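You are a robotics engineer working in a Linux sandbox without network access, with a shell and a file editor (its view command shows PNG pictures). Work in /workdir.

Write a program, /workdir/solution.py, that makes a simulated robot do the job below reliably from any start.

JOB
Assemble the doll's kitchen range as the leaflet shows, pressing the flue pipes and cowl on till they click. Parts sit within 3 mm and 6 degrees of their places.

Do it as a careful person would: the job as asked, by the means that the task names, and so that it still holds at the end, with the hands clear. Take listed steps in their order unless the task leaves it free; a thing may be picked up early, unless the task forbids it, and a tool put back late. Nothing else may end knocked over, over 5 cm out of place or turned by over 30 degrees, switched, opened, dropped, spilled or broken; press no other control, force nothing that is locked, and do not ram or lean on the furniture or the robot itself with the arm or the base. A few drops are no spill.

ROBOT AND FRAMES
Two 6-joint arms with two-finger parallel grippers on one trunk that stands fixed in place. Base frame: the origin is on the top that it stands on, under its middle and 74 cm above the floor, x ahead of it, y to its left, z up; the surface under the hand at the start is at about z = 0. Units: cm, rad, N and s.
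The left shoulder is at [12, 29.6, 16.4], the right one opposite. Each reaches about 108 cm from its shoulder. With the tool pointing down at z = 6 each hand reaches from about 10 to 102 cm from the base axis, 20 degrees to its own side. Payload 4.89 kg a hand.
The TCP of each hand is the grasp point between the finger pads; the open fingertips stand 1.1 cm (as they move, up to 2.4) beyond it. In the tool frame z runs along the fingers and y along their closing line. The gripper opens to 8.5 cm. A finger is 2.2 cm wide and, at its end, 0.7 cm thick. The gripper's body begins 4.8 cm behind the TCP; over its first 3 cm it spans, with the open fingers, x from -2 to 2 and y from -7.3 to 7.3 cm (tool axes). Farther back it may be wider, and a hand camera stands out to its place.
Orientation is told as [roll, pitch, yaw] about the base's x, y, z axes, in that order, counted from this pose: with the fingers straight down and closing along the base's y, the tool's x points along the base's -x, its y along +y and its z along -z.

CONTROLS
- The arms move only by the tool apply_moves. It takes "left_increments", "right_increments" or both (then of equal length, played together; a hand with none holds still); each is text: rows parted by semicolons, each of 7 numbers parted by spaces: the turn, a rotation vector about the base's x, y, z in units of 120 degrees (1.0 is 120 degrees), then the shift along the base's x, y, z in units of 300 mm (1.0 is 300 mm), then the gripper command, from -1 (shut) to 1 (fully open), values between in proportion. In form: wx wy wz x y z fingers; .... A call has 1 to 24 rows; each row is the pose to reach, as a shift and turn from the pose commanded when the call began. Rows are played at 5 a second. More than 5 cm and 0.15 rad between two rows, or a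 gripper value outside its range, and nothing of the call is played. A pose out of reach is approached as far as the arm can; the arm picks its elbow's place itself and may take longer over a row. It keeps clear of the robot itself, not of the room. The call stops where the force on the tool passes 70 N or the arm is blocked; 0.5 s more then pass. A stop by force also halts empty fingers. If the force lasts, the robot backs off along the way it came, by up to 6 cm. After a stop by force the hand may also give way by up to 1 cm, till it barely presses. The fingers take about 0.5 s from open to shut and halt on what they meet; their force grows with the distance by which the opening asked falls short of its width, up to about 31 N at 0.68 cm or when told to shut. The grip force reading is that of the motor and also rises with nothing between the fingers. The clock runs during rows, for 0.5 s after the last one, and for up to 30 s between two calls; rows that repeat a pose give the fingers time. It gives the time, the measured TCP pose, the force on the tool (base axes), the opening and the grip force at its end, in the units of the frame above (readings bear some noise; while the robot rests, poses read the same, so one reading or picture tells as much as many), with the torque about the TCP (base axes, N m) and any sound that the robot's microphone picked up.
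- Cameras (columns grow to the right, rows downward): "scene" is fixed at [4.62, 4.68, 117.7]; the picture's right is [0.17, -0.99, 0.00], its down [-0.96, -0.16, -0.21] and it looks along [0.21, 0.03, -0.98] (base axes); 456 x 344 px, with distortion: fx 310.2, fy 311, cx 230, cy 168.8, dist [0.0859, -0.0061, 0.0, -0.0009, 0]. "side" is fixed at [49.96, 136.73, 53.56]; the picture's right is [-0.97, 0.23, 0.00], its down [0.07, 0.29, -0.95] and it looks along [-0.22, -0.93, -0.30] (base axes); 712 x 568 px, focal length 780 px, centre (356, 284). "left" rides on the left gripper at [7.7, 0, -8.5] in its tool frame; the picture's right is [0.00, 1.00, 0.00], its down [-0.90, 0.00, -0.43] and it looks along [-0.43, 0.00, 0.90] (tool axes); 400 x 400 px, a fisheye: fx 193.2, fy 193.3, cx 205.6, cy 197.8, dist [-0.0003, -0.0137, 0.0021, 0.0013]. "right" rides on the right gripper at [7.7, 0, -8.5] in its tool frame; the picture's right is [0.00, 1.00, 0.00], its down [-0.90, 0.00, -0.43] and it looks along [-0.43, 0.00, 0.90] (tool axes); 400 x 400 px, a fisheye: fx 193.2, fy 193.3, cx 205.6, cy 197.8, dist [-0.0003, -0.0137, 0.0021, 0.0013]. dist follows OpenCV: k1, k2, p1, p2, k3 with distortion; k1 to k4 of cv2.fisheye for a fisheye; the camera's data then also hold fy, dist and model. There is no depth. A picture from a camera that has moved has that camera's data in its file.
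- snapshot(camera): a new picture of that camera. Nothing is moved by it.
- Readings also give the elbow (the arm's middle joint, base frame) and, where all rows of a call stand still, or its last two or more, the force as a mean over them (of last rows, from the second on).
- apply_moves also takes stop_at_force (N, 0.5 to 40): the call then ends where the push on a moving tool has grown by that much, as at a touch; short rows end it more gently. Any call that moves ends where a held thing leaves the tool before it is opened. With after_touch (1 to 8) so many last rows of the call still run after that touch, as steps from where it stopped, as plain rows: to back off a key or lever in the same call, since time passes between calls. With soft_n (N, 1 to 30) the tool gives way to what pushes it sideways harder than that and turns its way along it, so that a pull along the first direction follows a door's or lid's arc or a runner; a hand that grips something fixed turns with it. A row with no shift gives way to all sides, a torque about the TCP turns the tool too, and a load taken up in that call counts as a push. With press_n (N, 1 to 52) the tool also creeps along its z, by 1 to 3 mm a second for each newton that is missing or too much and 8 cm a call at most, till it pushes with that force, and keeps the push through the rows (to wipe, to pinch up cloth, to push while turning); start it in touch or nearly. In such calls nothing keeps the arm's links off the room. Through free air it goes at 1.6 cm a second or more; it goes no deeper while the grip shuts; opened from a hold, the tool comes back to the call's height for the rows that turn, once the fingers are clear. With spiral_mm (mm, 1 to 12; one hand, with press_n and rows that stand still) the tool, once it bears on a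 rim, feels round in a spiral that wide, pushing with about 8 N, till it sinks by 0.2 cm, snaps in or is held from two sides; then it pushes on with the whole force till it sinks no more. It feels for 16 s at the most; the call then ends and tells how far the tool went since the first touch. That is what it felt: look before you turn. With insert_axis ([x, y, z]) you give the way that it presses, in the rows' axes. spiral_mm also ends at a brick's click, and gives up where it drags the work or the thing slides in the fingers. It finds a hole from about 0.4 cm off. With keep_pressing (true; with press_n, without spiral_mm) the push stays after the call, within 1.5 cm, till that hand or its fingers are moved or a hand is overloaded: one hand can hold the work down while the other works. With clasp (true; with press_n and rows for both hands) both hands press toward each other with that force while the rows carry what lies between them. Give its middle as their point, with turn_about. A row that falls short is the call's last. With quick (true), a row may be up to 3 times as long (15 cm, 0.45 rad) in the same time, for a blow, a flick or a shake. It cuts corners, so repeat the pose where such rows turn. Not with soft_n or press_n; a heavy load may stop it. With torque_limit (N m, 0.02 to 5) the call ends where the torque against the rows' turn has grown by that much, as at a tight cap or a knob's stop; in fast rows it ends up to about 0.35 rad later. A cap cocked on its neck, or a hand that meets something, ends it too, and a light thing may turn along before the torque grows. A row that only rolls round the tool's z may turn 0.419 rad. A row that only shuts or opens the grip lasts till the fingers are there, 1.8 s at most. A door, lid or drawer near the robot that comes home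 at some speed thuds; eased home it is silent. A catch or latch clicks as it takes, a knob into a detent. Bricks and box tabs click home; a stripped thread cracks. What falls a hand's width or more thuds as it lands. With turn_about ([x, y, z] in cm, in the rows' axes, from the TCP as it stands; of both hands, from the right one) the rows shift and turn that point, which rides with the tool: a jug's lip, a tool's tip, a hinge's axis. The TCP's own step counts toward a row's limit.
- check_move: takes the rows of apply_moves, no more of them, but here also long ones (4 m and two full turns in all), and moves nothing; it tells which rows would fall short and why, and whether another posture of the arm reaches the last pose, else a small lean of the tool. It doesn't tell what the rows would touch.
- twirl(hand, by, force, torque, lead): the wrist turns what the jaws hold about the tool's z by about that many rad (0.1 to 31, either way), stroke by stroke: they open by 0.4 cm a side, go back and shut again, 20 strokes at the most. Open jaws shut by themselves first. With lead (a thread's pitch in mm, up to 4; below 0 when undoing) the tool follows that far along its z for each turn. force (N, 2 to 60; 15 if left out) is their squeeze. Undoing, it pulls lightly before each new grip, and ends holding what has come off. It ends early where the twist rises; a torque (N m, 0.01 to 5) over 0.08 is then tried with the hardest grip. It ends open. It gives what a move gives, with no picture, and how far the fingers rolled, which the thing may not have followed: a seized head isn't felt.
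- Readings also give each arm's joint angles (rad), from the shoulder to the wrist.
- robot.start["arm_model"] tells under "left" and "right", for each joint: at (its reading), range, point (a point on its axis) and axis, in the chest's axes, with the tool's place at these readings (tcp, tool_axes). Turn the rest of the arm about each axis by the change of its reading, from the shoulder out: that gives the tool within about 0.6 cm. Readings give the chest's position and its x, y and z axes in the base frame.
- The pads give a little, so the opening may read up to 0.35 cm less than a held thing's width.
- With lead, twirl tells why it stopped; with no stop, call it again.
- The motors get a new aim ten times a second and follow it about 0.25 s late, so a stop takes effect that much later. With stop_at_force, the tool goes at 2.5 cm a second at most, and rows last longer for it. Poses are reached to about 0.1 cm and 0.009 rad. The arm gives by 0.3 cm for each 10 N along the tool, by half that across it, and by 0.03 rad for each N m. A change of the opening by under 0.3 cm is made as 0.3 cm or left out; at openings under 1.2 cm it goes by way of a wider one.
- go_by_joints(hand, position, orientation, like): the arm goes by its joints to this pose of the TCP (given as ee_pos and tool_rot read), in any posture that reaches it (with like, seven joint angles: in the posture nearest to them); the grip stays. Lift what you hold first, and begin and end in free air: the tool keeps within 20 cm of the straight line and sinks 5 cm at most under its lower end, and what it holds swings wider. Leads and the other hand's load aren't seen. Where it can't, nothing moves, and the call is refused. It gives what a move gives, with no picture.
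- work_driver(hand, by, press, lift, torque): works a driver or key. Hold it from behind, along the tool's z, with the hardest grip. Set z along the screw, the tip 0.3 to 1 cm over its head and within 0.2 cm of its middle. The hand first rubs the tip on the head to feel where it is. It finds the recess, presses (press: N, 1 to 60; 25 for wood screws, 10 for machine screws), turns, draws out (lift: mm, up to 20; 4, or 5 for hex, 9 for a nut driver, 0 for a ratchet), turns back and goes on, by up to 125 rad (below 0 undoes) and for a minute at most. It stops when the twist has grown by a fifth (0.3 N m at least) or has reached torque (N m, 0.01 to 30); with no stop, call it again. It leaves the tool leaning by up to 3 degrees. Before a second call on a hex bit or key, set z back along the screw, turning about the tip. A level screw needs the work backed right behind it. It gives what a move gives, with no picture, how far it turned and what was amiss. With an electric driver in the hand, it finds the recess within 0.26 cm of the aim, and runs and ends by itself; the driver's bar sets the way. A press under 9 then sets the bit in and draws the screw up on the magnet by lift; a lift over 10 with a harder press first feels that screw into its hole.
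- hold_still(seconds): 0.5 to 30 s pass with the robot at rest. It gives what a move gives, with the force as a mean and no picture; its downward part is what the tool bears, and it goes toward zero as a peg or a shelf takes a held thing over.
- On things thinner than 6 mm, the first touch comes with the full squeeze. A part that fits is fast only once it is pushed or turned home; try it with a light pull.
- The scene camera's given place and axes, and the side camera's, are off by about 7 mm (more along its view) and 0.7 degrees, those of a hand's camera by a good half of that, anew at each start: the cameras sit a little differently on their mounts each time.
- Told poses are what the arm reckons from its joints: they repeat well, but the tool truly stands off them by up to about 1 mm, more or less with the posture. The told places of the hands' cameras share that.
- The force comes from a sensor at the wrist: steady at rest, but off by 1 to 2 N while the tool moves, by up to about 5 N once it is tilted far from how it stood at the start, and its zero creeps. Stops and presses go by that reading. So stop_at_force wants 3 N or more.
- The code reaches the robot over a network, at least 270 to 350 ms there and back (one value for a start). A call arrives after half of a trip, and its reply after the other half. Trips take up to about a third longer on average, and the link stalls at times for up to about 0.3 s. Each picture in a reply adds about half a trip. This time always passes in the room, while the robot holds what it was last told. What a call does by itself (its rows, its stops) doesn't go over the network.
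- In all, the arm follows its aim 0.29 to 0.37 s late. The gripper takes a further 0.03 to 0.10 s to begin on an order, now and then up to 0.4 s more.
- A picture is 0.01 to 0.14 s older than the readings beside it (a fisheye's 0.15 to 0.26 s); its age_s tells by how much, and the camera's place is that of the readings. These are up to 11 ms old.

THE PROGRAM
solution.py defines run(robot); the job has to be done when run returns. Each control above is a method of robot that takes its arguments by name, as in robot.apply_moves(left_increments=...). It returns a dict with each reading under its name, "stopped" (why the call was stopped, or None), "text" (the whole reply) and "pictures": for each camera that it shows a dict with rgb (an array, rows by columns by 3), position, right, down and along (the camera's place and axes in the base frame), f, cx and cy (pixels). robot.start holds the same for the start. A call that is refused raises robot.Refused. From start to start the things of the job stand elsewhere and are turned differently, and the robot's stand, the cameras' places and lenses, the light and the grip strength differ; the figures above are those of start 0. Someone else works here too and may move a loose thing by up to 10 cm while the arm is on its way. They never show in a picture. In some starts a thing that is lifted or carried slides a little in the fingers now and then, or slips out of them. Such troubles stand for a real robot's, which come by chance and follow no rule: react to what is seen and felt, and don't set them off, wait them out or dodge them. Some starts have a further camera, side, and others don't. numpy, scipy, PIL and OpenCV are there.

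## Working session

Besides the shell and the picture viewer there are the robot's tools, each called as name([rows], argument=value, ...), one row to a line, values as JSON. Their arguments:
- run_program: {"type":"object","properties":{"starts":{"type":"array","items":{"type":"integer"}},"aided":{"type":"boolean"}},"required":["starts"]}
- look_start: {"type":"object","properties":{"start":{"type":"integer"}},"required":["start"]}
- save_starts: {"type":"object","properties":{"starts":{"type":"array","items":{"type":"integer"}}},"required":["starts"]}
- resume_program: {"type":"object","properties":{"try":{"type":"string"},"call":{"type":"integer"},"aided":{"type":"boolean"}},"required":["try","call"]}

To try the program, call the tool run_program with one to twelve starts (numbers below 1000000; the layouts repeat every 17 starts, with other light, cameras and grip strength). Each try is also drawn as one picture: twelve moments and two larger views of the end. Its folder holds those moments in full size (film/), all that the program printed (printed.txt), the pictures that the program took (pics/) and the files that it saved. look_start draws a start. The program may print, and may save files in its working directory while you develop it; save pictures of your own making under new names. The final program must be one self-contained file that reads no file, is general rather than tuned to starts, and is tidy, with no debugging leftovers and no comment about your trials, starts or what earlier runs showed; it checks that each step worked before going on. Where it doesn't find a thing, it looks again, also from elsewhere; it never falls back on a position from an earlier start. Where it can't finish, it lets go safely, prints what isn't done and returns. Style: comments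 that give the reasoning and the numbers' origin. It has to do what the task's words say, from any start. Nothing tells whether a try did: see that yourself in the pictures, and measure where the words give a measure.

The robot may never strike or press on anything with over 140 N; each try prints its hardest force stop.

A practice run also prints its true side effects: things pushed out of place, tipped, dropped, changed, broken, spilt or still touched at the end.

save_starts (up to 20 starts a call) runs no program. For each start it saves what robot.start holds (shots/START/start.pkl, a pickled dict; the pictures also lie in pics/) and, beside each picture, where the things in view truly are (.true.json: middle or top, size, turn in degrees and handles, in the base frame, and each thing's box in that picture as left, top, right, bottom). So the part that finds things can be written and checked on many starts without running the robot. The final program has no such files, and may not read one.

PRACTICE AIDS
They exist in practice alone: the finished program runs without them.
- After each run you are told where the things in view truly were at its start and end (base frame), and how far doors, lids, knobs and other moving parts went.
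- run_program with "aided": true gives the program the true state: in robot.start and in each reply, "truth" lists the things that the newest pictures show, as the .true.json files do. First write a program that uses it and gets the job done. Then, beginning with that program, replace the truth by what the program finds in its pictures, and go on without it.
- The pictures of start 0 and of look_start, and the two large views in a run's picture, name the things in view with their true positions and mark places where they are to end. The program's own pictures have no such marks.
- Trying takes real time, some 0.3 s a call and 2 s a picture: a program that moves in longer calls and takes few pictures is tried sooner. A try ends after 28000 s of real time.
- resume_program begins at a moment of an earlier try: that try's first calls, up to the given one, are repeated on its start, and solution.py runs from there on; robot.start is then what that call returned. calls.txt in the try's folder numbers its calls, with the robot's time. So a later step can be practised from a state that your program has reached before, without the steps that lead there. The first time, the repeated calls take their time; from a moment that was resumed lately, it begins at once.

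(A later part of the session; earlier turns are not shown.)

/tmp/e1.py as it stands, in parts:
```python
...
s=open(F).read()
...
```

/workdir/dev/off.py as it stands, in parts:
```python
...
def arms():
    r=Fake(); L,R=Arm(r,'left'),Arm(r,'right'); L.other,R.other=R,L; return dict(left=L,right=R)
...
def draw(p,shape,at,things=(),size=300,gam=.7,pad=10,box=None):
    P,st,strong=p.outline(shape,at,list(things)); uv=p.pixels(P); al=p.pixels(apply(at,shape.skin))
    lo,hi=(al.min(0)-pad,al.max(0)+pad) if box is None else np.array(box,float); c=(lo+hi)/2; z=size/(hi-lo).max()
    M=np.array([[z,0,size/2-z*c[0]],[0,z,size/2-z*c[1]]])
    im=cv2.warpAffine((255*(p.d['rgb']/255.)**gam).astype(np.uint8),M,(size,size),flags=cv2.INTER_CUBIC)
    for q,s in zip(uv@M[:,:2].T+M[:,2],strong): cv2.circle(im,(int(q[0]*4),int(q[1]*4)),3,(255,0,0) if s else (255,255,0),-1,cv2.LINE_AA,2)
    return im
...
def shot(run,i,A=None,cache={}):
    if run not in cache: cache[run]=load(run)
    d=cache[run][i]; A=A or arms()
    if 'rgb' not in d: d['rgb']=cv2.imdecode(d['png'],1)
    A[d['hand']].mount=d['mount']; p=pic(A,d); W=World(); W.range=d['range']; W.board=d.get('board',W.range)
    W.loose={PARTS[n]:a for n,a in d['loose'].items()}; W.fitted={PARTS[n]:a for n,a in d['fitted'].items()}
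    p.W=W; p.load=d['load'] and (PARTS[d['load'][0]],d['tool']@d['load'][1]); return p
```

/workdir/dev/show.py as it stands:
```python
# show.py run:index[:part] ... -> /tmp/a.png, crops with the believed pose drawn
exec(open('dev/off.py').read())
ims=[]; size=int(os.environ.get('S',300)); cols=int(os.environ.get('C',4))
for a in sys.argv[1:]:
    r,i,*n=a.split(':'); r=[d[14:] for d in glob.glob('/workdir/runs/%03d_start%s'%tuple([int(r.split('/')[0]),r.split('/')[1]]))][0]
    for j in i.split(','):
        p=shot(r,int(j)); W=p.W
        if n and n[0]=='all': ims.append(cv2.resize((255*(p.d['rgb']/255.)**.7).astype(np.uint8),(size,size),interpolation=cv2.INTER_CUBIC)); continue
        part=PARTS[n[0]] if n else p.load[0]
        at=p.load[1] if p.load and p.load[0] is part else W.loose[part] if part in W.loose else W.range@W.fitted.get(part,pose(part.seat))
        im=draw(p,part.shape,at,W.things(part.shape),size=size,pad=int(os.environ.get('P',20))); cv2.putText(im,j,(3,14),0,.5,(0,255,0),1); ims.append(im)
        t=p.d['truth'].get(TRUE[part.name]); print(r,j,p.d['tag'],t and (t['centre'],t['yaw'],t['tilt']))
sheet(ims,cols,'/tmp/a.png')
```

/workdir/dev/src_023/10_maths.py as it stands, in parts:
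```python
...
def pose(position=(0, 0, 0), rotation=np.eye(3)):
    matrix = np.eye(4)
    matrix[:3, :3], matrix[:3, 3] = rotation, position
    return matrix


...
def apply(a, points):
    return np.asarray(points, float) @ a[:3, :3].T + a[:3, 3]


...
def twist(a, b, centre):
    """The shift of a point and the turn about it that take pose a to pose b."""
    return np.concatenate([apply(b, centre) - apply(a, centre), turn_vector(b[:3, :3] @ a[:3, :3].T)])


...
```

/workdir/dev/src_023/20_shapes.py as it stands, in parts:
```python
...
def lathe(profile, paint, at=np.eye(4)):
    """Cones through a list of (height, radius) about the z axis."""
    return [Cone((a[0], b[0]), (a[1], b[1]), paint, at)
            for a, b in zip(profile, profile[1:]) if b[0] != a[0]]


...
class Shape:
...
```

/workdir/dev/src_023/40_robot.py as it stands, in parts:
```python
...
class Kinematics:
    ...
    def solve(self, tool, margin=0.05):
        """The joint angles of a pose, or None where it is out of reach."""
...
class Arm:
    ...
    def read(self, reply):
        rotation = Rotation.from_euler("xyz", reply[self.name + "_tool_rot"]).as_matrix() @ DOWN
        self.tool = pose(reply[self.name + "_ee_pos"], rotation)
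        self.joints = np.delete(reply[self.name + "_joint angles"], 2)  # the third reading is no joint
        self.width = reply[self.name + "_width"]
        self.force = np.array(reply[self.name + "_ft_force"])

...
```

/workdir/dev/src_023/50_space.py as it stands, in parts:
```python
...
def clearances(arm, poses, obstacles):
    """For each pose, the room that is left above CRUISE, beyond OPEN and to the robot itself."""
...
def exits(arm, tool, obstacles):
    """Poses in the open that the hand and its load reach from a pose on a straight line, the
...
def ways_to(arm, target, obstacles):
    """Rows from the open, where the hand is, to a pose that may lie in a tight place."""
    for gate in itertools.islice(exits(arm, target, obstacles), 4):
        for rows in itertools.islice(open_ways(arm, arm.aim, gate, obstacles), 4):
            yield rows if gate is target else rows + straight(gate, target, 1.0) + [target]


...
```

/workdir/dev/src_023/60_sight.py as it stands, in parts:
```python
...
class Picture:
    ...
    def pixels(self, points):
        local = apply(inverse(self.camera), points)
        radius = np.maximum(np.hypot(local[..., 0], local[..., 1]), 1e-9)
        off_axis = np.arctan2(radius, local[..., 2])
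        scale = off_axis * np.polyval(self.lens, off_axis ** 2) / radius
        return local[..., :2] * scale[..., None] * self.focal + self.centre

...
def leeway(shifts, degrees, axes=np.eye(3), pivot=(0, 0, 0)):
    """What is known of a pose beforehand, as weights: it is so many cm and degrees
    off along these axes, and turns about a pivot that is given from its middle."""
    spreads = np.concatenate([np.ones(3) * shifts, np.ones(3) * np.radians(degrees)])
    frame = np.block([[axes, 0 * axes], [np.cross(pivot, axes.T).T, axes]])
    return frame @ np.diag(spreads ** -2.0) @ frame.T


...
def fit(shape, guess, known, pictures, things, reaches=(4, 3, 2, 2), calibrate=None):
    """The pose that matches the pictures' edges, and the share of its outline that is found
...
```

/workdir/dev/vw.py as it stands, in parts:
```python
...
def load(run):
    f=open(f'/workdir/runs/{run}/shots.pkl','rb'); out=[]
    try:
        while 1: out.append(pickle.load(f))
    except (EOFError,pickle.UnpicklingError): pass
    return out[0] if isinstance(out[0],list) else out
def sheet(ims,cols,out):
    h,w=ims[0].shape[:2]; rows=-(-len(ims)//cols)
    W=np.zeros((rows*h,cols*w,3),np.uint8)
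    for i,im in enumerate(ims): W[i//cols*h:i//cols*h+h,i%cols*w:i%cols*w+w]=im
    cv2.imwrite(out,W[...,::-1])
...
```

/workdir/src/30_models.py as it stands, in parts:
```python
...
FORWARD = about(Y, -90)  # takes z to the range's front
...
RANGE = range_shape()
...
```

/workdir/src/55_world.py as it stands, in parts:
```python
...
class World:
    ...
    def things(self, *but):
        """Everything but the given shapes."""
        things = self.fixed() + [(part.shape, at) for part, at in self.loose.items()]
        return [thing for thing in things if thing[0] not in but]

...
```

```bash
cd /workdir && sed -n 1,214p src/30_models.py
```

```text
# --------------------------------------------------------------------------
# The kit and the workplace, as measured in the hand cameras' pictures.
# The range's frame: origin under the middle of its body on the board's top,
# x to its back, y to the left (the fire box's side), z up.
# --------------------------------------------------------------------------

BOARD_TOP = 0.9
PLINTH, FLOOR, LEDGE, WALL_TOP, HOB_TOP = 1.13, 2.8, 4.6, 8.4, 9.0  # heights in the range
FIRE_Y, OVEN_Y, INSIDE_X, GROOVE_X = 3.7, -2.4, 0.24, -2.42  # middles in the range
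HOB_X, HOLE_X, HOLE_Y, FLUE_X = -0.04, -0.75, 4.12, 1.96  # the hob's middle, its holes and its pin
PIN = 0.9  # length of the pins that take the flue's parts
FORWARD = about(Y, -90)  # takes z to the range's front


def range_shape():
    tall = (FLOOR, WALL_TOP)
    solids = [Box((-6.2, 4.35), (-9.05, 9.05), (0, PLINTH), "slate"),
              Box((-2.8, 2.8), (-6.2, 6.2), (2.4, FLOOR), "green"),
              Box((-4.2, -2.8), (1.75, 5.7), (2.4, FLOOR), "green"),  # apron
              Box((-2.8, -2.02), (1.5, 5.9), (4.35, LEDGE), "green"),  # sill
              Box((2.5, 2.8), (-6.2, 6.2), tall, "green")]
    solids += [Box((-2.8, 2.8), ys, tall, "green") for ys in ((-6.2, -5.9), (1.1, 1.5), (5.9, 6.2))]
    for ys in ((-5.9, -5.5), (0.7, 1.1), (1.5, 1.9), (5.5, 5.9)):  # lips of the grooves
        solids += [Box(xs, ys, tall, "green") for xs in ((-2.8, -2.62), (-2.2, -2.02))]
    solids += [Box((-2.02, 2.5), ys, (FLOOR, LEDGE), "black") for ys in ((1.5, 1.9), (5.5, 5.9))]
    rim = pose([INSIDE_X, OVEN_Y, FLOOR])
    for s in (-1, 1):
        solids += [Box((1.25 * s, 1.65 * s), (-2.57, 2.57), (0, 0.3), "black", rim),
                   Box((-1.25, 1.25), (2.17 * s, 2.57 * s), (0, 0.3), "black", rim)]
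    return Shape(solids, step=0.2)


RANGE = range_shape()
BOARD = Shape([Box((-7.7, 24.3), (-39, 39), (-BOARD_TOP, 0), "board")], step=1.0)
# Two slotted holders and two pegs are fixed on the board.
SLOT_DEPTH = 1.2


def holder(x, y, length, slot):
    """Four walls round a slot that is 0.36 wide."""
    return Shape([Box(xs, ys, (0, SLOT_DEPTH), "wood", pose([x, y, 0], about(Z, a))) for a in (0, 180)
                  for xs, ys in (((0.18, 0.79), (-length / 2, length / 2)), ((-0.18, 0.18), (slot / 2, length / 2)))])


HOLDERS = {holder(4.78, 23, 5.62, 4.42): 4.42, holder(12.28, 25, 8.2, 7): 7}  # with their slots' lengths
FIXTURES = [*HOLDERS, *(Shape([Cone((0, 0.85), (0.42, 0.42), "wood", pose([4.8, y, 0]))]) for y in (-22.5, -29.5))]
# The leaflet leans back by 36 degrees, with its foot up to 2.5 cm behind the board. This
# is the room that it may take, but for the gap at its foot, which a part can roll into.
LEAFLET = Shape([Box((behind, 20), (-32, 27), (up, 34), "paper", pose([24.3, 0, -BOARD_TOP], about(Y, 36)))
                 for behind, up in ((0, 5.5), (1.6, 0))], step=4)
# In the base frame: the walls, the shelf over the table's back, and the feet of the mast and the arms.
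ROOM = Shape([Box((72, 90), (-80, 100), (0, 120), "wall"), Box((-60, 90), (-80, -61.5), (0, 120), "wall"),
              Box((45, 90), (-80, 100), (68, 120), "wall")], step=20)
MAST = Shape([Cone((0, 4.8), (5.3, 5.3), "robot"), Cone((4.8, 9), (4.6, 3.4), "robot"),
              Box((-7, 7), (-2.8, 2.8), (8.5, 12), "robot")], step=0.5)
FEET = [Shape([Cone((0, 3), (8.3, 8.3), "robot", pose([6, y, 0]))], step=0.5) for y in (-42, 42)]


# Where a pinch's middle may lie on the pad, from its end and from its middle line, and what that costs.
BITES = ((0.8, 0, 0), (0.55, 0, 0.3), (0.55, 0.5, 0.6), (0.55, -0.5, 0.6), (0.3, 0, 1), (0.35, 0.75, 1.3), (0.35, -0.75, 1.3))


@dataclass(eq=False)
class Pinch:
    """Two opposite faces that the pads can take: their middle, the closing
    line and the width. Round or sloping faces let the pads climb off."""
    point: tuple
    axis: np.ndarray
    width: float
    room: float = 1.0  # how much wider the jaws open on their way to it
    cost: float = 0.0
    short: float = 0.0  # the fingers are in the way for so much of the way in


def spare(point, axis, width):
    """A pinch that only serves to get a fallen part out of where it is."""
    return Pinch(point, axis, width, cost=5, short=10)


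@dataclass(eq=False)
class Part:
    name: str
    shape: Shape
    seat: tuple  # where the middle of its underside ends, in the range
    order: int  # in how many turns about its z it looks the same
    pinches: list
    travel: float  # the straight way in, from where it first comes close
    play: float  # how far it may be off to the side on that way
    wires: list = ()  # thin handles on a round body; only they tell how it is turned
    out: tuple = (0, 0, 1)  # the way in, reversed
    tipped: tuple = (0, 0)  # degrees and height at which it is let go, where no finger fits behind it
    clicks: bool = False
    push: tuple = None  # where the shut fingertips are when they push it home
    top: float = 0  # its height in the middle, if the fingertips can rub it into place
    host: str = None  # the part that it is centred on, if not the range
    glossy: Shape = None  # the kettle as it looks on pale ground, which its rim mirrors

    def __post_init__(self):
        self.is_door = "door" in self.name
        self.lead = 1.5 if self.out[2] else 0.6  # the hand waits so far before the way in
        self.turns = [pose(rotation=about(Z, 360 * i / self.order)) for i in range(self.order)]
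        self.plain = replace(self, order=ROUND, wires=(), glossy=None) if self.wires else self
        if self.wires:
            self.shape = Shape(self.shape.solids + self.wires, self.shape.holes)

    def figure(self, at):
        """What is measured once the turn is known. The pot's handles are too thin to show two edges."""
        return self.plain.shape if self.glossy is None else self.glossy if at[2, 3] < 5 else self.shape

    def let_go(self, pinch):
        """The pose in the range at which the fingers leave it."""
        degrees, height = self.tipped
        at = turned(np.eye(4), about(Y, -degrees), self.shape.low * X)
        return shifted(at, np.add(self.seat, height * Z + pinch.short * np.array(self.out)))


ROUND = 24


def knob(at, scale):
    profile = [(0, 0.16), (0.43, 0.16), (0.43, 0.4), (0.9, 0.4), (1.03, 0.24)]
    return lathe(np.array(profile) * scale, "brass", pose(at, FORWARD))


def door(name, width, height, knob_y, seat):
    shape = Shape([Box((-0.15, 0.15), (-width / 2, width / 2), (0, height), "cream"),
                   *knob((-0.15, knob_y, height / 2), (0.95, 0.88))])
    pinches = [Pinch((-0.78, knob_y, height / 2), Y, 0.7, 1.2, 1.0, height - 1.3),  # face up: by its knob
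               Pinch((0, 0.6 - width / 2, height / 2), Z, height),  # face down: by its ends, where the knob props it up
               Pinch((0, 1.7 - width / 2, height / 2), Z, height, 0.7, 1.0),
               Pinch((0, 0, height - 0.3), X, 0.3, 1.4),  # upright: by its faces
               Pinch((0, -0.9, height - 0.4), X, 0.3, 1.4, 0.3, 0.5),  # on its side: by its faces, nearer to the upper corner
               Pinch((0, 0.45 - width / 2, height - 0.45), X, 0.3, 1.4, 1.5, 1.5)]
    pinches += [replace(pinches[0], axis=about(X, a) @ Y, cost=3) for a in (-30, 30)]
    pinches += [spare((0, y * (width / 2 - 0.5), height / 2 + z * (height / 2 - 0.5)), X, 0.3)
                for y, z in ((1, 1), (1, 0), (1, -1), (0, -1), (-1, -1))]
    pinches += [spare((0, 0, z), Y, width) for z in (0.6, height - 0.6)]  # tipped over its knob onto a long side
    return Part(name, shape, seat, 1, pinches, height, 0.06, push=(0, 0, height))


def pipe(name, length, paint, height, host):
    profile = [(0, 0.82), (0.52, 0.82), (0.52, 0.75), (length - 0.3, 0.75), (length - 0.3, 0.81), (length, 0.81)]
    shape = Shape(lathe(profile, paint) + pin(pose([0, 0, length])), [Cone((-0.003, 1), (0.55, 0.55), paint)])
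    pinches = [Pinch((0, 0, z), Y, 1.5, 1.0, abs(z - 0.6 * length) / 3) for z in np.arange(length - 0.9, 0.8, -0.9)]
    return Part(name, shape, (FLUE_X, 0, height), ROUND, pinches, PIN, 0.12,
                clicks=True, push=(0, 0, length + PIN), host=host)


def pin(at):
    return lathe([(0, 0.5), (0.67, 0.5), (PIN, 0.37)], "silver", at)


def kit():
    bars = [Box((c - 0.2, c + 0.2), (-1.8, 1.8), (0, 0.3), "black", pose(rotation=about(Z, a)))
            for c in (-0.96, 0, 0.96) for a in (0, 90)]
    walls = [Box((1.8, 2.1), (-2.1, 2.1), (0, 1.3), "black", pose(rotation=about(Z, a))) for a in range(0, 360, 90)]
    tin = [Box((-1, 1), (-1.5, 1.5), (1.37, 1.87), "loaf"), Box((-0.64, 0.64), (-1.87, 1.87), (1.37, 1.87), "loaf"),
           Box((-1.15, 1.15), (-2.07, 2.07), (0, 1.37), "silver")]
    pan = Shape([Box((0.2, 4.9), (-1.5, 1.5), (0, 0.2), "black"), Box((-0.27, 0), (-1.7, 1.7), (0, 1.75), "cream"),
                 *(Box(xs, (-1.5, 1.5), (0, 1.2), "black") for xs in ((0, 0.2), (4.9, 5.1))),
                 *(Box((0, 5.1), (1.5 * s, 1.7 * s), (0, 1.2), "black") for s in (-1, 1)),
                 *knob((-0.27, 0, 0.82), (1.32, 1.15))])
    hob = Shape([Box((-2.92, 2.92), (-6.62, 6.62), (0.47, 1.07), "black"), *pin(pose([FLUE_X - HOB_X, 0, 1.07])),
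                 *(Box((-1.88, 2.44), (5.5 * s, 5.78 * s), (0, 0.47), "black") for s in (-1, 1))],
                [Cone((0.467, 1.073), (1.3, 1.3), "black", pose([HOLE_X - HOB_X, HOLE_Y * s, 0])) for s in (-1, 0, 1)])
    cowl = Shape(lathe([(0, 0.83), (1.2, 0.83), (1.2, 1.15), (1.38, 1.15), (2.08, 0.18)], "black"),
                 [Cone((-0.003, 1), (0.55, 0.55), "black")])
    pot = Shape(lathe([(0, 1.1), (0.4, 1.1), (0.4, 1.4), (0.6, 1.55), (2.6, 1.55)], "copper"),
                [Cone((0.71, 2.603), (1.35, 1.35), "lining"), Cone((0.7, 0.72), (1.35, 1.35), "copper")])
    handle = np.array([(-0.39, 1.55, 2.19), (-0.39, 1.88, 2.19), (0.39, 1.88, 2.19), (0.39, 1.55, 2.19)])
    cover = lathe([(0, 1.08), (0.4, 1.08), (0.4, 1.55), (0.62, 1.55), (0.72, 0.37), (1.23, 0.37),
                   (1.23, 0.6), (2.0, 0.6), (2.15, 0.42)], "silver")
    lid = (lathe([(0, 1.2), (0.5, 1.2), (0.5, 1.55), (0.7, 1.55), (1.08, 0.3)], "copper")
           + lathe([(1.08, 0.3), (1.28, 0.3), (1.28, 0.49), (1.9, 0.49)], "black"))
    kettle, trimmed = (lathe([(0, 1.05), (0.35, 1.05), (0.35, 1.4 - less), (0.8, 1.6 - less), (1.8, 1.59 - less),
                              (2.42, 1.32 - less), (2.78, 0.2)], "blue") for less in (0, 0.09))
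    spout = wire([(0, -1.55, 1.5), (0, -1.97, 1.84), (0, -2.2, 2.49)], 0.18, "blue")
    bow = wire([(0, 1.07 * np.cos(a), 2.53 + 1.5 * np.sin(a)) for a in np.linspace(0, np.pi, 9)], 0.14, "black")
    return [  # in the leaflet's order; within a step, the oven door and the pot go first, to have room for the fingers
        Part("grate", Shape(bars + walls), (INSIDE_X, FIRE_Y, LEDGE), 4,
             [Pinch((-1.95, 0, 1.0), X, 0.3, 1.0), Pinch((0, 0, 0.65), X, 4.2, 1.0, 2.0), spare((1.7, 0, 0.65), Z, 1.3)], 3.8, 0.1, top=0.3),
        Part("loaf tin", Shape(tin), (INSIDE_X, OVEN_Y, FLOOR), 2,
             [Pinch((0, 0, 1.15), X, 2.3), Pinch((0, 0, 0.9), Y, 4.14, 1.0, 1.0), spare((0, 1.2, 0.95), X, 2.3), spare((0, 0, 1), Z, 2)],
             6.0, 0.1, tipped=(20, 0.03), top=2.1),
        Part("coal", Shape(lathe([(0, 1.6), (0.88, 1.6), (1.44, 1.13), (1.68, 0.8)], "coal")),
             (INSIDE_X, FIRE_Y, LEDGE + 0.3), ROUND, [Pinch((0, 0, 0.8), X, 3.17), spare((0.4, 0, 0.84), Z, 1.68)],
             3.0, 0.2, tipped=(25, 0.9), top=1.7),
        Part("ash pan", pan, (-2.8, FIRE_Y, FLOOR), 1,
             [Pinch((0, 0, 1.0), Y, 3.44, short=2.0), *(Pinch((x, 0, 0.9), Y, 3.44, 0.9, 0.5, 5.1) for x in (2.2, 3.8)),
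              *(Pinch((2.5, y, 0.95), Y, 0.2, 1.1, 1.0, 5.1) for y in (-1.6, 1.6)), *(spare((2.5, y, 0.6), Z, 1.2) for y in (-1.2, 1.2))],
             5.1, 0.1, out=(-1, 0, 0), push=(-2.7, 0, 0.45)),
        door("oven door", 6.87, 5.56, -2.32, (GROOVE_X, OVEN_Y, FLOOR)),
        door("fire door", 4.26, 3.78, -1.08, (GROOVE_X, FIRE_Y, LEDGE)),
        Part("hob", hob, (HOB_X, 0, WALL_TOP - 0.47), 1,
             [Pinch((0, 0, 0.85), X, 5.8), *(spare((0, y, z), X, 5.8) for y in (-4.5, 4.5) for z in (0.85, 0.33)),
              *(spare((x, 0, 0.77), Z, 0.6) for x in (-2.4, 2.5))], 0.5, 0.1),
        pipe("long pipe", 5.2, "black", HOB_TOP, "hob"),
        pipe("brass pipe", 2.8, "brass", HOB_TOP + 5.2, "long pipe"),
        Part("cowl", cowl, (FLUE_X, 0, HOB_TOP + 8), ROUND, [Pinch((0, 0, 1.28), Y, 2.28), spare((0, 0, 0.4), Y, 1.66)], PIN, 0.12,
             clicks=True, push=(0, 0, 2.08), host="brass pipe"),
        Part("pot", pot, (HOLE_X, 0, HOB_TOP - 0.4), 2,
             [Pinch((0, 0, 1.9), about(Z, a) @ X, 3.1, 1.5 if abs(a) > 40 else 1.0, 0.3 * bool(a % 90)) for a in range(-60, 91, 30)],
             0.5, 0.15, wire(handle, 0.06, "brass") + wire(handle * [1, -1, 1], 0.06, "brass"), host="hob"),
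        Part("cover", Shape(cover), (HOLE_X, HOLE_Y, HOB_TOP - 0.4), ROUND,
             [Pinch((0, 0, 1.65), Y, 1.2), Pinch((0, 0, 0.5), Y, 3.1, 1.0, 2.0)], 0.5, 0.15, host="hob"),
        Part("kettle", Shape(kettle), (HOLE_X, -HOLE_Y, HOB_TOP - 0.4), 1,
             [*(Pinch((0, 0, 1.4), about(Z, a) @ X, 3.2, 1.0, abs(a) / 100) for a in (0, -30, 30)), Pinch((0, 0, 3.95), X, 0.4, 1.4, 2.5),
              *(spare((0, 0, 1.2), about(Z, a) @ X, 3.2) for a in (-60, -45, 45, 60, 90))],
             0.5, 0.15, spout + bow, host="hob", glossy=Shape(trimmed + spout + bow)),
        Part("lid", Shape(lid), (HOLE_X, 0, HOB_TOP + 1.7), ROUND,
             [Pinch((0, 0, 1.62), Y, 0.98), Pinch((0, 0, 0.6), Y, 3.1, 1.0, 2.0)], 0.5, 0.12, host="pot"),
    ]
```

```bash
cd /workdir && S=400 C=3 P=12 ./py dev/show.py "24/218:52,53,54:fire door" "24/216:86,87,89:fire door"; grep -h "TRUTH held" runs/024_start213/log.txt | tail -4; grep -h -A8 "move oven door.*-0.78" runs/02[34]*/log.txt | grep "TRUTH held" | head
```

```text
024_start218 52 take<fit_part<_quick<run ([43.3, -13.2, 1.5], -46.0, 90)
024_start218 53 measure_load<ease_in<insert<fit_part ([22.3, 10.5, 12.9], -90.0, 1)
024_start218 54 measure_load<ease_in<insert<fit_part ([22.3, 10.4, 12.6], -90.0, 1)
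024_start216 86 measure_load<ease_in<insert<fit_part ([22.5, 0.4, 12.6], -90.0, 2)
024_start216 87 measure_load<ease_in<insert<fit_part ([22.4, 0.3, 12.6], -90.0, 2)
024_start216 89 look<check<settle_in<fit_part ([22.4, 0.7, 7.4], -90.0, 0)
 345 p35 c168    TRUTH held (-0.03 0.01 -0.04) tool (0.02 0.03 0.04) tilt 90 90
 397 p38 c198    TRUTH held (-0.01 -0.00 -0.18) tool (0.09 0.01 0.15) tilt 1 0
 717 p56 c352    TRUTH held (0.05 -0.04 -0.03) tool (-0.00 -0.06 0.04) tilt 91 90
 798 p59 c391    TRUTH held (0.01 -0.02 -0.06) tool (0.05 -0.01 0.04) tilt 90 90
4014 p305 c2204    TRUTH held (0.17 -0.16 -0.11) tool (-0.01 -0.23 0.11) tilt 89 90
4086 p308 c2243    TRUTH held (0.08 -0.28 -0.04) tool (-0.14 -0.17 0.20) tilt 1 1
4095 p309 c2250    TRUTH held (0.10 -0.31 -0.09) tool (-0.13 -0.19 0.25) tilt 1 1
 262 p35 c144    TRUTH held (0.17 -0.26 -0.23) tool (0.04 -0.26 0.28) tilt 3 0
 272 p36 c151    TRUTH held (0.21 -0.30 0.06) tool (-0.19 -0.30 0.11) tilt 1 0
```

View /tmp/a.png

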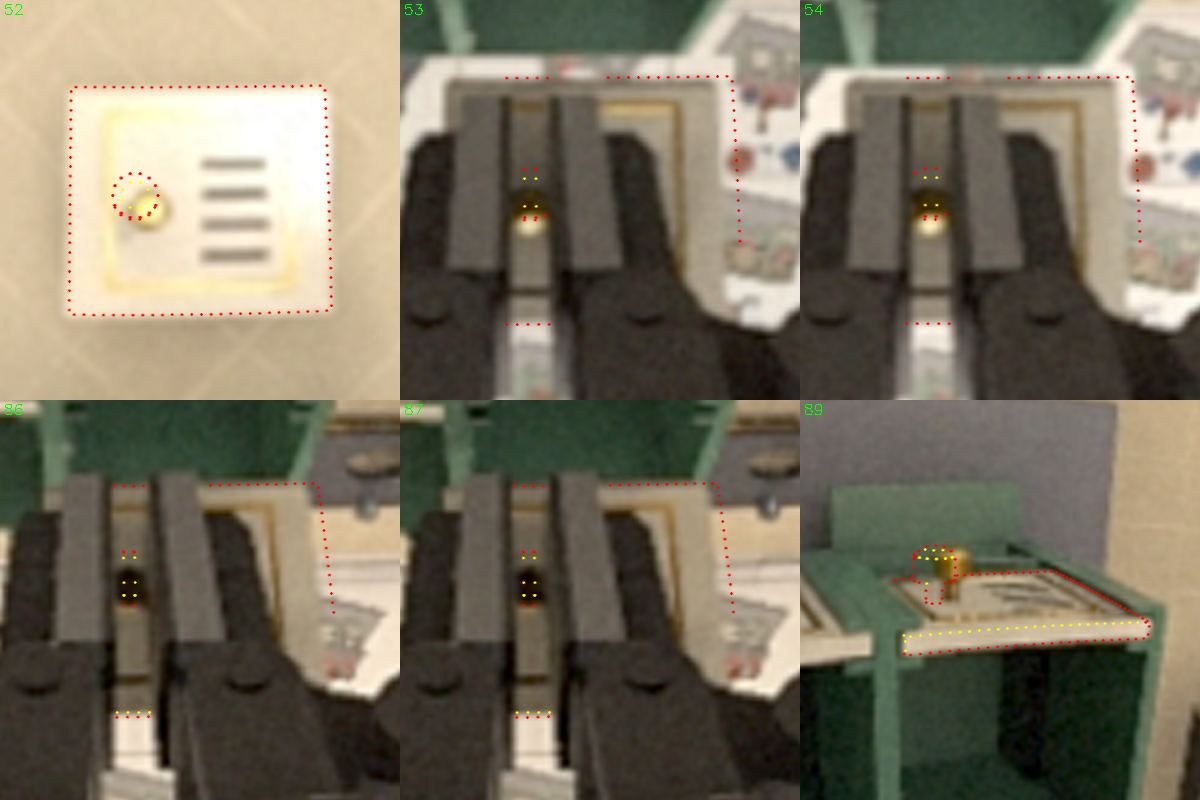

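```bash
cd /workdir && cat > dev/t_knob.py <<'EOF'
exec(open('dev/off.py').read())
import collections
from scipy.optimize import least_squares
obs=collections.defaultdict(list)
for run in [d[14:] for d in sorted(glob.glob('/workdir/runs/024_*')+glob.glob('/workdir/runs/022_*')[:8])]:
    D=load(run)
    for i,d in enumerate(D):
        tag=d['tag']
        for name in ('fire door','oven door'):
            if tag.startswith('look<check') and list(d['fitted'])[-1:]==[name]: kind='seat'
            elif tag.startswith('take') and name in d['loose'] and d['loose'][name][2,0]<-.95: kind='up'
            else: continue
            p=shot(run,i,None,{run:D}); W=p.W; part=PARTS[name]
            at=W.range@pose(part.seat) if kind=='seat' else W.loose[part]
            if np.linalg.norm(apply(at,part.shape.centre)-p.eye)>22: continue
            plate=Shape(part.shape.solids[:1]); things=W.things(part.shape)
            if kind=='seat':
                fr,f=fit(RANGE,W.range,leeway((.12,.12,.05),(.1,.1,.4)),[p],[(q.shape,W.range@a) for q,a in W.fitted.items()]); at=fr@pose(part.seat)
                if f<.55: continue
                at,f=fit(plate,at,leeway((.05,.05,.02),(.1,.1,.5)),[p],things)
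            else: at,f=fit(plate,at,leeway((.15,.15,.03),(.3,.3,3)),[p],things)
            if f<.6: continue
            obs[name].append((p,at,kind,run,i))
for name,o in obs.items():
    part=PARTS[name]; ims=[]; print(name,len(o),collections.Counter(k for _,_,k,_,_ in o))
    k0=np.array(part.pinches[0].point)
    sel=[x for x in o if x[2]=='up'][:6]; sel+=[x for x in o if x[2]=='seat'][:12-len(sel)]
    pickle.dump([(r,i,at,k) for p,at,k,r,i in sel],open('/tmp/knob_%s.pkl'%name[:4],'wb'))
EOF
./py dev/t_knob.py
cat > dev/t_knob2.py <<'EOF'
exec(open('dev/off.py').read())
import collections
def mk(name,y,z,sc,r):
    part=PARTS[name]; prof=np.array([(0,.16),(.43,.16),(.43,.4),(.9,.4),(1.03,.24)])
    return Shape([part.shape.solids[0],*lathe(prof*(sc,r),'brass',pose((-.15,y,z),FORWARD))])
ims=[]
for name,args in (('fire door',eval(sys.argv[1])),('oven door',eval(sys.argv[2]))):
    sh=mk(name,*args)
    for r,i,at,k in pickle.load(open('/tmp/knob_%s.pkl'%name[:4],'rb')):
        p=shot(r,i); c=p.pixels(apply(at,(-.6,args[0],args[1]))); s=1.2*193/np.linalg.norm(p.eye-at[:3,3])
        ims.append(draw(p,sh,at,[],size=200,box=[c-s,c+s],gam=1))
sheet(ims,6,'/tmp/a.png')
EOF
./py dev/t_knob2.py "(-.85,2.1,.95,.8)" "(-2.12,3.05,.95,.8)"
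```

```text
oven door 29 Counter({'seat': 18, 'up': 11})
fire door 23 Counter({'seat': 13, 'up': 10})
```

View /tmp/a.png

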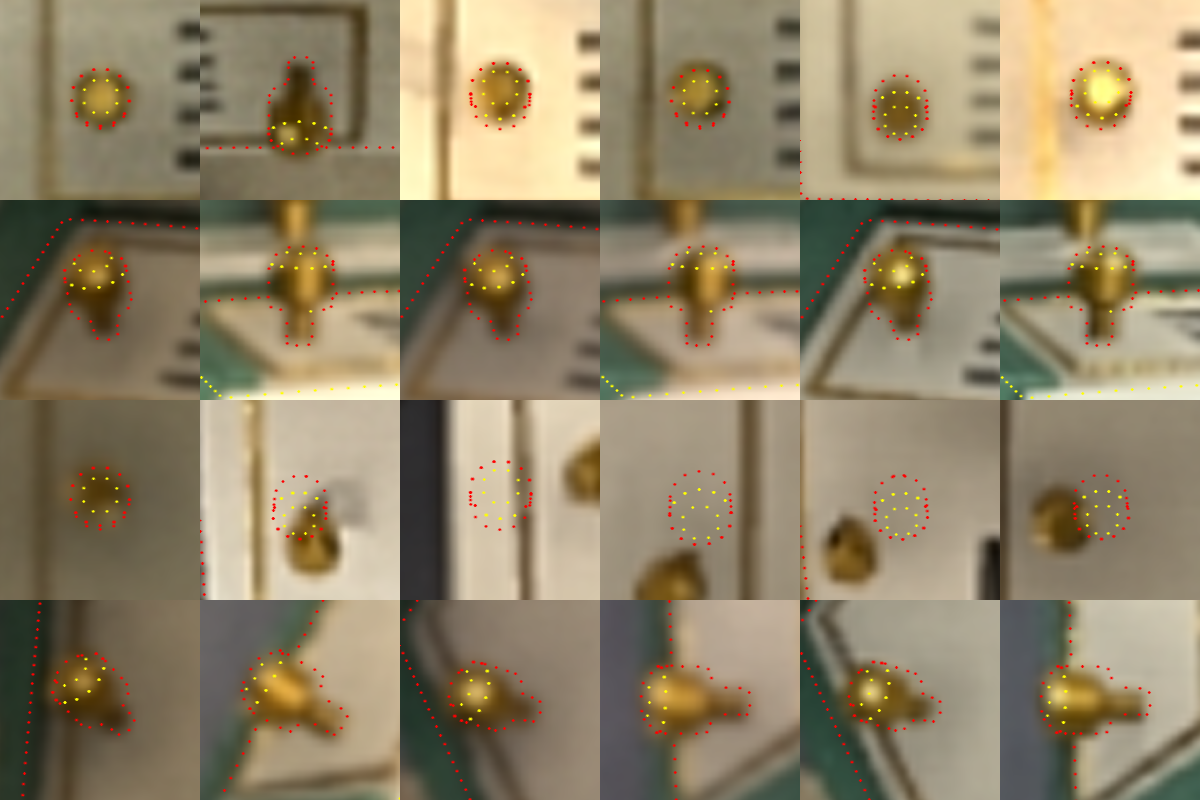

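```bash
cd /workdir && cat > dev/t_knob3.py <<'EOF'
exec(open('dev/off.py').read())
prof=np.array([(0,.16),(.43,.16),(.43,.4),(.9,.4),(1.03,.24)])
for name,(y,z) in (('fire door',(-.85,2.1)),('oven door',(-2.12,3.05))):
  for sc,r in ((.95,.8),(.95,.75),(.88,.8),(.88,.75)):
    sh=Shape(lathe(prof*(sc,r),'brass',pose((-.15,y,z),FORWARD))); res=[]
    for run,i,at,k in pickle.load(open('/tmp/knob_%s.pkl'%name[:4],'rb')):
        if '217' in run: continue
        p=shot(run,i); a,f=fit(sh,at,leeway((.01,.15,.15),.1),[p],[],(3,2,2)); res.append([*twist(at,a,sh.centre)[:3]@at[:3,:3],f])
    res=np.array(res); print(name,sc,r,len(res),np.median(res,0),res.std(0))
EOF
./py dev/t_knob3.py
cat > dev/t_way.py <<'EOF'
exec(open('dev/t_stuck.py').read().split("if __name__")[0])
A=arms(); p=shot('024_start224',87,A); W=p.W; R=A['right']; R.aim=R.tool; R.joints=R.kinematics.solve(R.tool,-.1); R.width=8.5; R.opening=8.5
print(p.d['hand'],R.tool,R.joints,R.PARKED['right'])
for ghost in (False,True):
    if ghost: W.loose[PARTS['cover']]=pose(np.array([16,-41.2,1.6])-PARTS['cover'].shape.centre)
    obs=W.things()
    print('ghost',ghost,clearances(R,[R.aim,R.parked],obs),[e[:3,3] for e in itertools.islice(exits(R,R.aim,obs),2)],[e[:3,3] for e in itertools.islice(exits(R,R.parked,obs),2)])
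    t=time.time(); w=next(ways_to(R,R.parked,obs),None); print(w and len(w),time.time()-t)
EOF
./py dev/t_way.py; sed -n '/^ 221 /,/^ 270 /p' runs/024_start214/log.txt | cut -c1-200
```

```text
fire door 0.95 0.8 12 [-0.     0.004 -0.048  0.787] [0.034 0.034 0.035 0.102]
fire door 0.95 0.75 12 [-0.     0.001 -0.032  0.834] [0.039 0.031 0.029 0.095]
fire door 0.88 0.8 12 [-0.001  0.004 -0.058  0.804] [0.038 0.045 0.047 0.083]
fire door 0.88 0.75 12 [-0.002  0.004 -0.049  0.809] [0.039 0.039 0.048 0.086]
oven door 0.95 0.8 7 [ 0.    -0.032 -0.063  0.719] [0.014 0.04  0.024 0.146]
oven door 0.95 0.75 7 [-0.    -0.034 -0.047  0.745] [0.013 0.035 0.028 0.121]
oven door 0.88 0.8 7 [-0.001 -0.028 -0.087  0.688] [0.015 0.052 0.031 0.142]
oven door 0.88 0.75 7 [-0.001 -0.02  -0.053  0.789] [0.014 0.047 0.036 0.14 ]
right [[  0.856   0.512   0.075 -13.24 ]
 [  0.44   -0.796   0.416 -10.17 ]
 [  0.273  -0.323  -0.906   6.88 ]
 [  0.      0.      0.      1.   ]] [ 1.881 -0.043  2.657  3.004  1.771 -1.823] (-0.55, -0.3, 1.9, 1.6, 1.5707963267948966, 0)
ghost False [[-1.433  0.6    4.366]
 [25.01  -2.021 11.386]] [array([-13.24, -10.17,   8.88]), array([-12.24 , -10.17 ,   8.612])] [array([ 37.227, -49.719,  43.802]), array([ 44.227, -46.255,  33.677])]
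None 14.00945496559143
ghost True [[-1.433  0.6    4.366]
 [25.01  -2.021 11.386]] [array([-13.24, -10.17,   8.88]), array([-12.24 , -10.17 ,   8.612])] [array([ 37.227, -49.719,  43.802]), array([ 44.227, -46.255,  33.677])]
None 13.970608472824097
 221 p32 c124 hunt oven door 0.54 0.88 0.88 0.92 (28.32 21.73 1.19) (-1.00 0.04 0.01)
 221 p32 c124 inspect oven door 0.54 (0.07 1.05)
 221 p32 c124 move oven door right False (0 -2.83 2.78) 1.30 4.58 66.60
 235 p33 c127 hover 0.95 0.83 [-0.15 0.19 -0.05|-1.3 -0.1 0.1]
 246 p33 c133 down False [0.02 0.00 0.02|0.1 -0.2 0.0] (0.00 0.10 0.80)
 248 p33 c134 shut 5.55 5.56 (0.10 -0.40 2.90)
 251 p33 c137 CANNOT right hand would fall short: row 20, 21, 22, 23 (row 20: the arm would meet the robot's body; short by 0.7 cm and 0.017 rad; no clear posture reaches the last pose from here; it d
 251 p33 c138 CANNOT right hand would fall short: row 19, 20, 21, 22 (row 19: the arm would meet the robot's body; short by 0.6 cm and 0.017 rad; no clear posture reaches the last pose from here; it d
 251 p33 c139 CANNOT right hand would fall short: row 19, 20, 21, 22 (row 19: the arm would meet the robot's body; short by 0.6 cm and 0.017 rad; no clear posture reaches the last pose from here; it d
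 251 p33 c140 CANNOT right hand would fall short: row 15, 16, 17, 18 (row 15: the arm would meet the robot's body; short by 0.4 cm and 0.035 rad; no clear posture reaches the last pose from here; it d
 251 p33 c141 CANNOT right hand would fall short: row 22, 23 (row 22: the arm would meet the robot's body; short by 0.6 cm and 0.0 rad; no clear posture reaches the last pose from here; it does with t
 251 p33 c142 CANNOT right hand would fall short: row 21, 22 (row 21: the arm would meet the robot's body; short by 0.6 cm and 0.0 rad; no clear posture reaches the last pose from here; it does with t
 251 p33 c143 CANNOT right hand would fall short: row 21, 22 (row 21: the arm would meet the robot's body; short by 0.6 cm and 0.0 rad; no clear posture reaches the last pose from here; it does with t
 251 p33 c144 CANNOT right hand would fall short: row 17, 18 (row 17: the arm would meet the robot's body; short by 0.5 cm and 0.017 rad; no clear posture reaches the last pose from here; it does with
 251 p33 c145 CANNOT right hand would fall short: row 22, 23 (row 22: the arm would meet the robot's body; short by 0.7 cm and 0.0 rad; no clear posture reaches the last pose from here; it does with t
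 251 p33 c146 CANNOT right hand would fall short: row 21, 22 (row 21: the arm would meet the robot's body; short by 0.6 cm and 0.017 rad; no clear posture reaches the last pose from here; it does with
 251 p33 c147 CANNOT right hand would fall short: row 21, 22 (row 21: the arm would meet the robot's body; short by 0.6 cm and 0.017 rad; no clear posture reaches the last pose from here; it does with
 251 p33 c148 CANNOT right hand would fall short: row 17, 18 (row 17: the arm would meet the robot's body; short by 0.6 cm and 0.017 rad; no clear posture reaches the last pose from here; it does with
 251 p33 c149 CANNOT right hand would fall short: row 20, 21, 22, 23 (row 20: the arm would meet the robot's body; short by 0.4 cm and 0.017 rad; no clear posture reaches the last pose from here; it d
 251 p33 c150 CANNOT right hand would fall short: row 19, 20, 21, 22 (row 19: the arm would meet the robot's body; short by 0.4 cm and 0.017 rad; no clear posture reaches the last pose from here; it d
 251 p33 c151 CANNOT right hand would fall short: row 19, 20, 21, 22 (row 19: the arm would meet the robot's body; short by 0.4 cm and 0.017 rad; no clear posture reaches the last pose from here; it d
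 251 p33 c152 CANNOT right hand would fall short: row 15, 16, 17, 18 (row 15: the arm would meet the robot's body; short by 0.3 cm and 0.017 rad; no clear posture reaches the last pose from here; it d
 251 p33 c152 trouble no free way was found for the right arm
 260 p33 c154 STOP stopped in row 3 (right hand): the held thing left the tool; the commanded pose is now the measured one
 260 p33 c154 trouble stopped in row 3 (right hand): the held thing left the tool; the commanded pose is now the measured one
 270 p35 c163 hunt oven door 0.59 0.82 0.82 0.92 (28.15 21.81 1.22) (-1.00 0.04 0.02)
```

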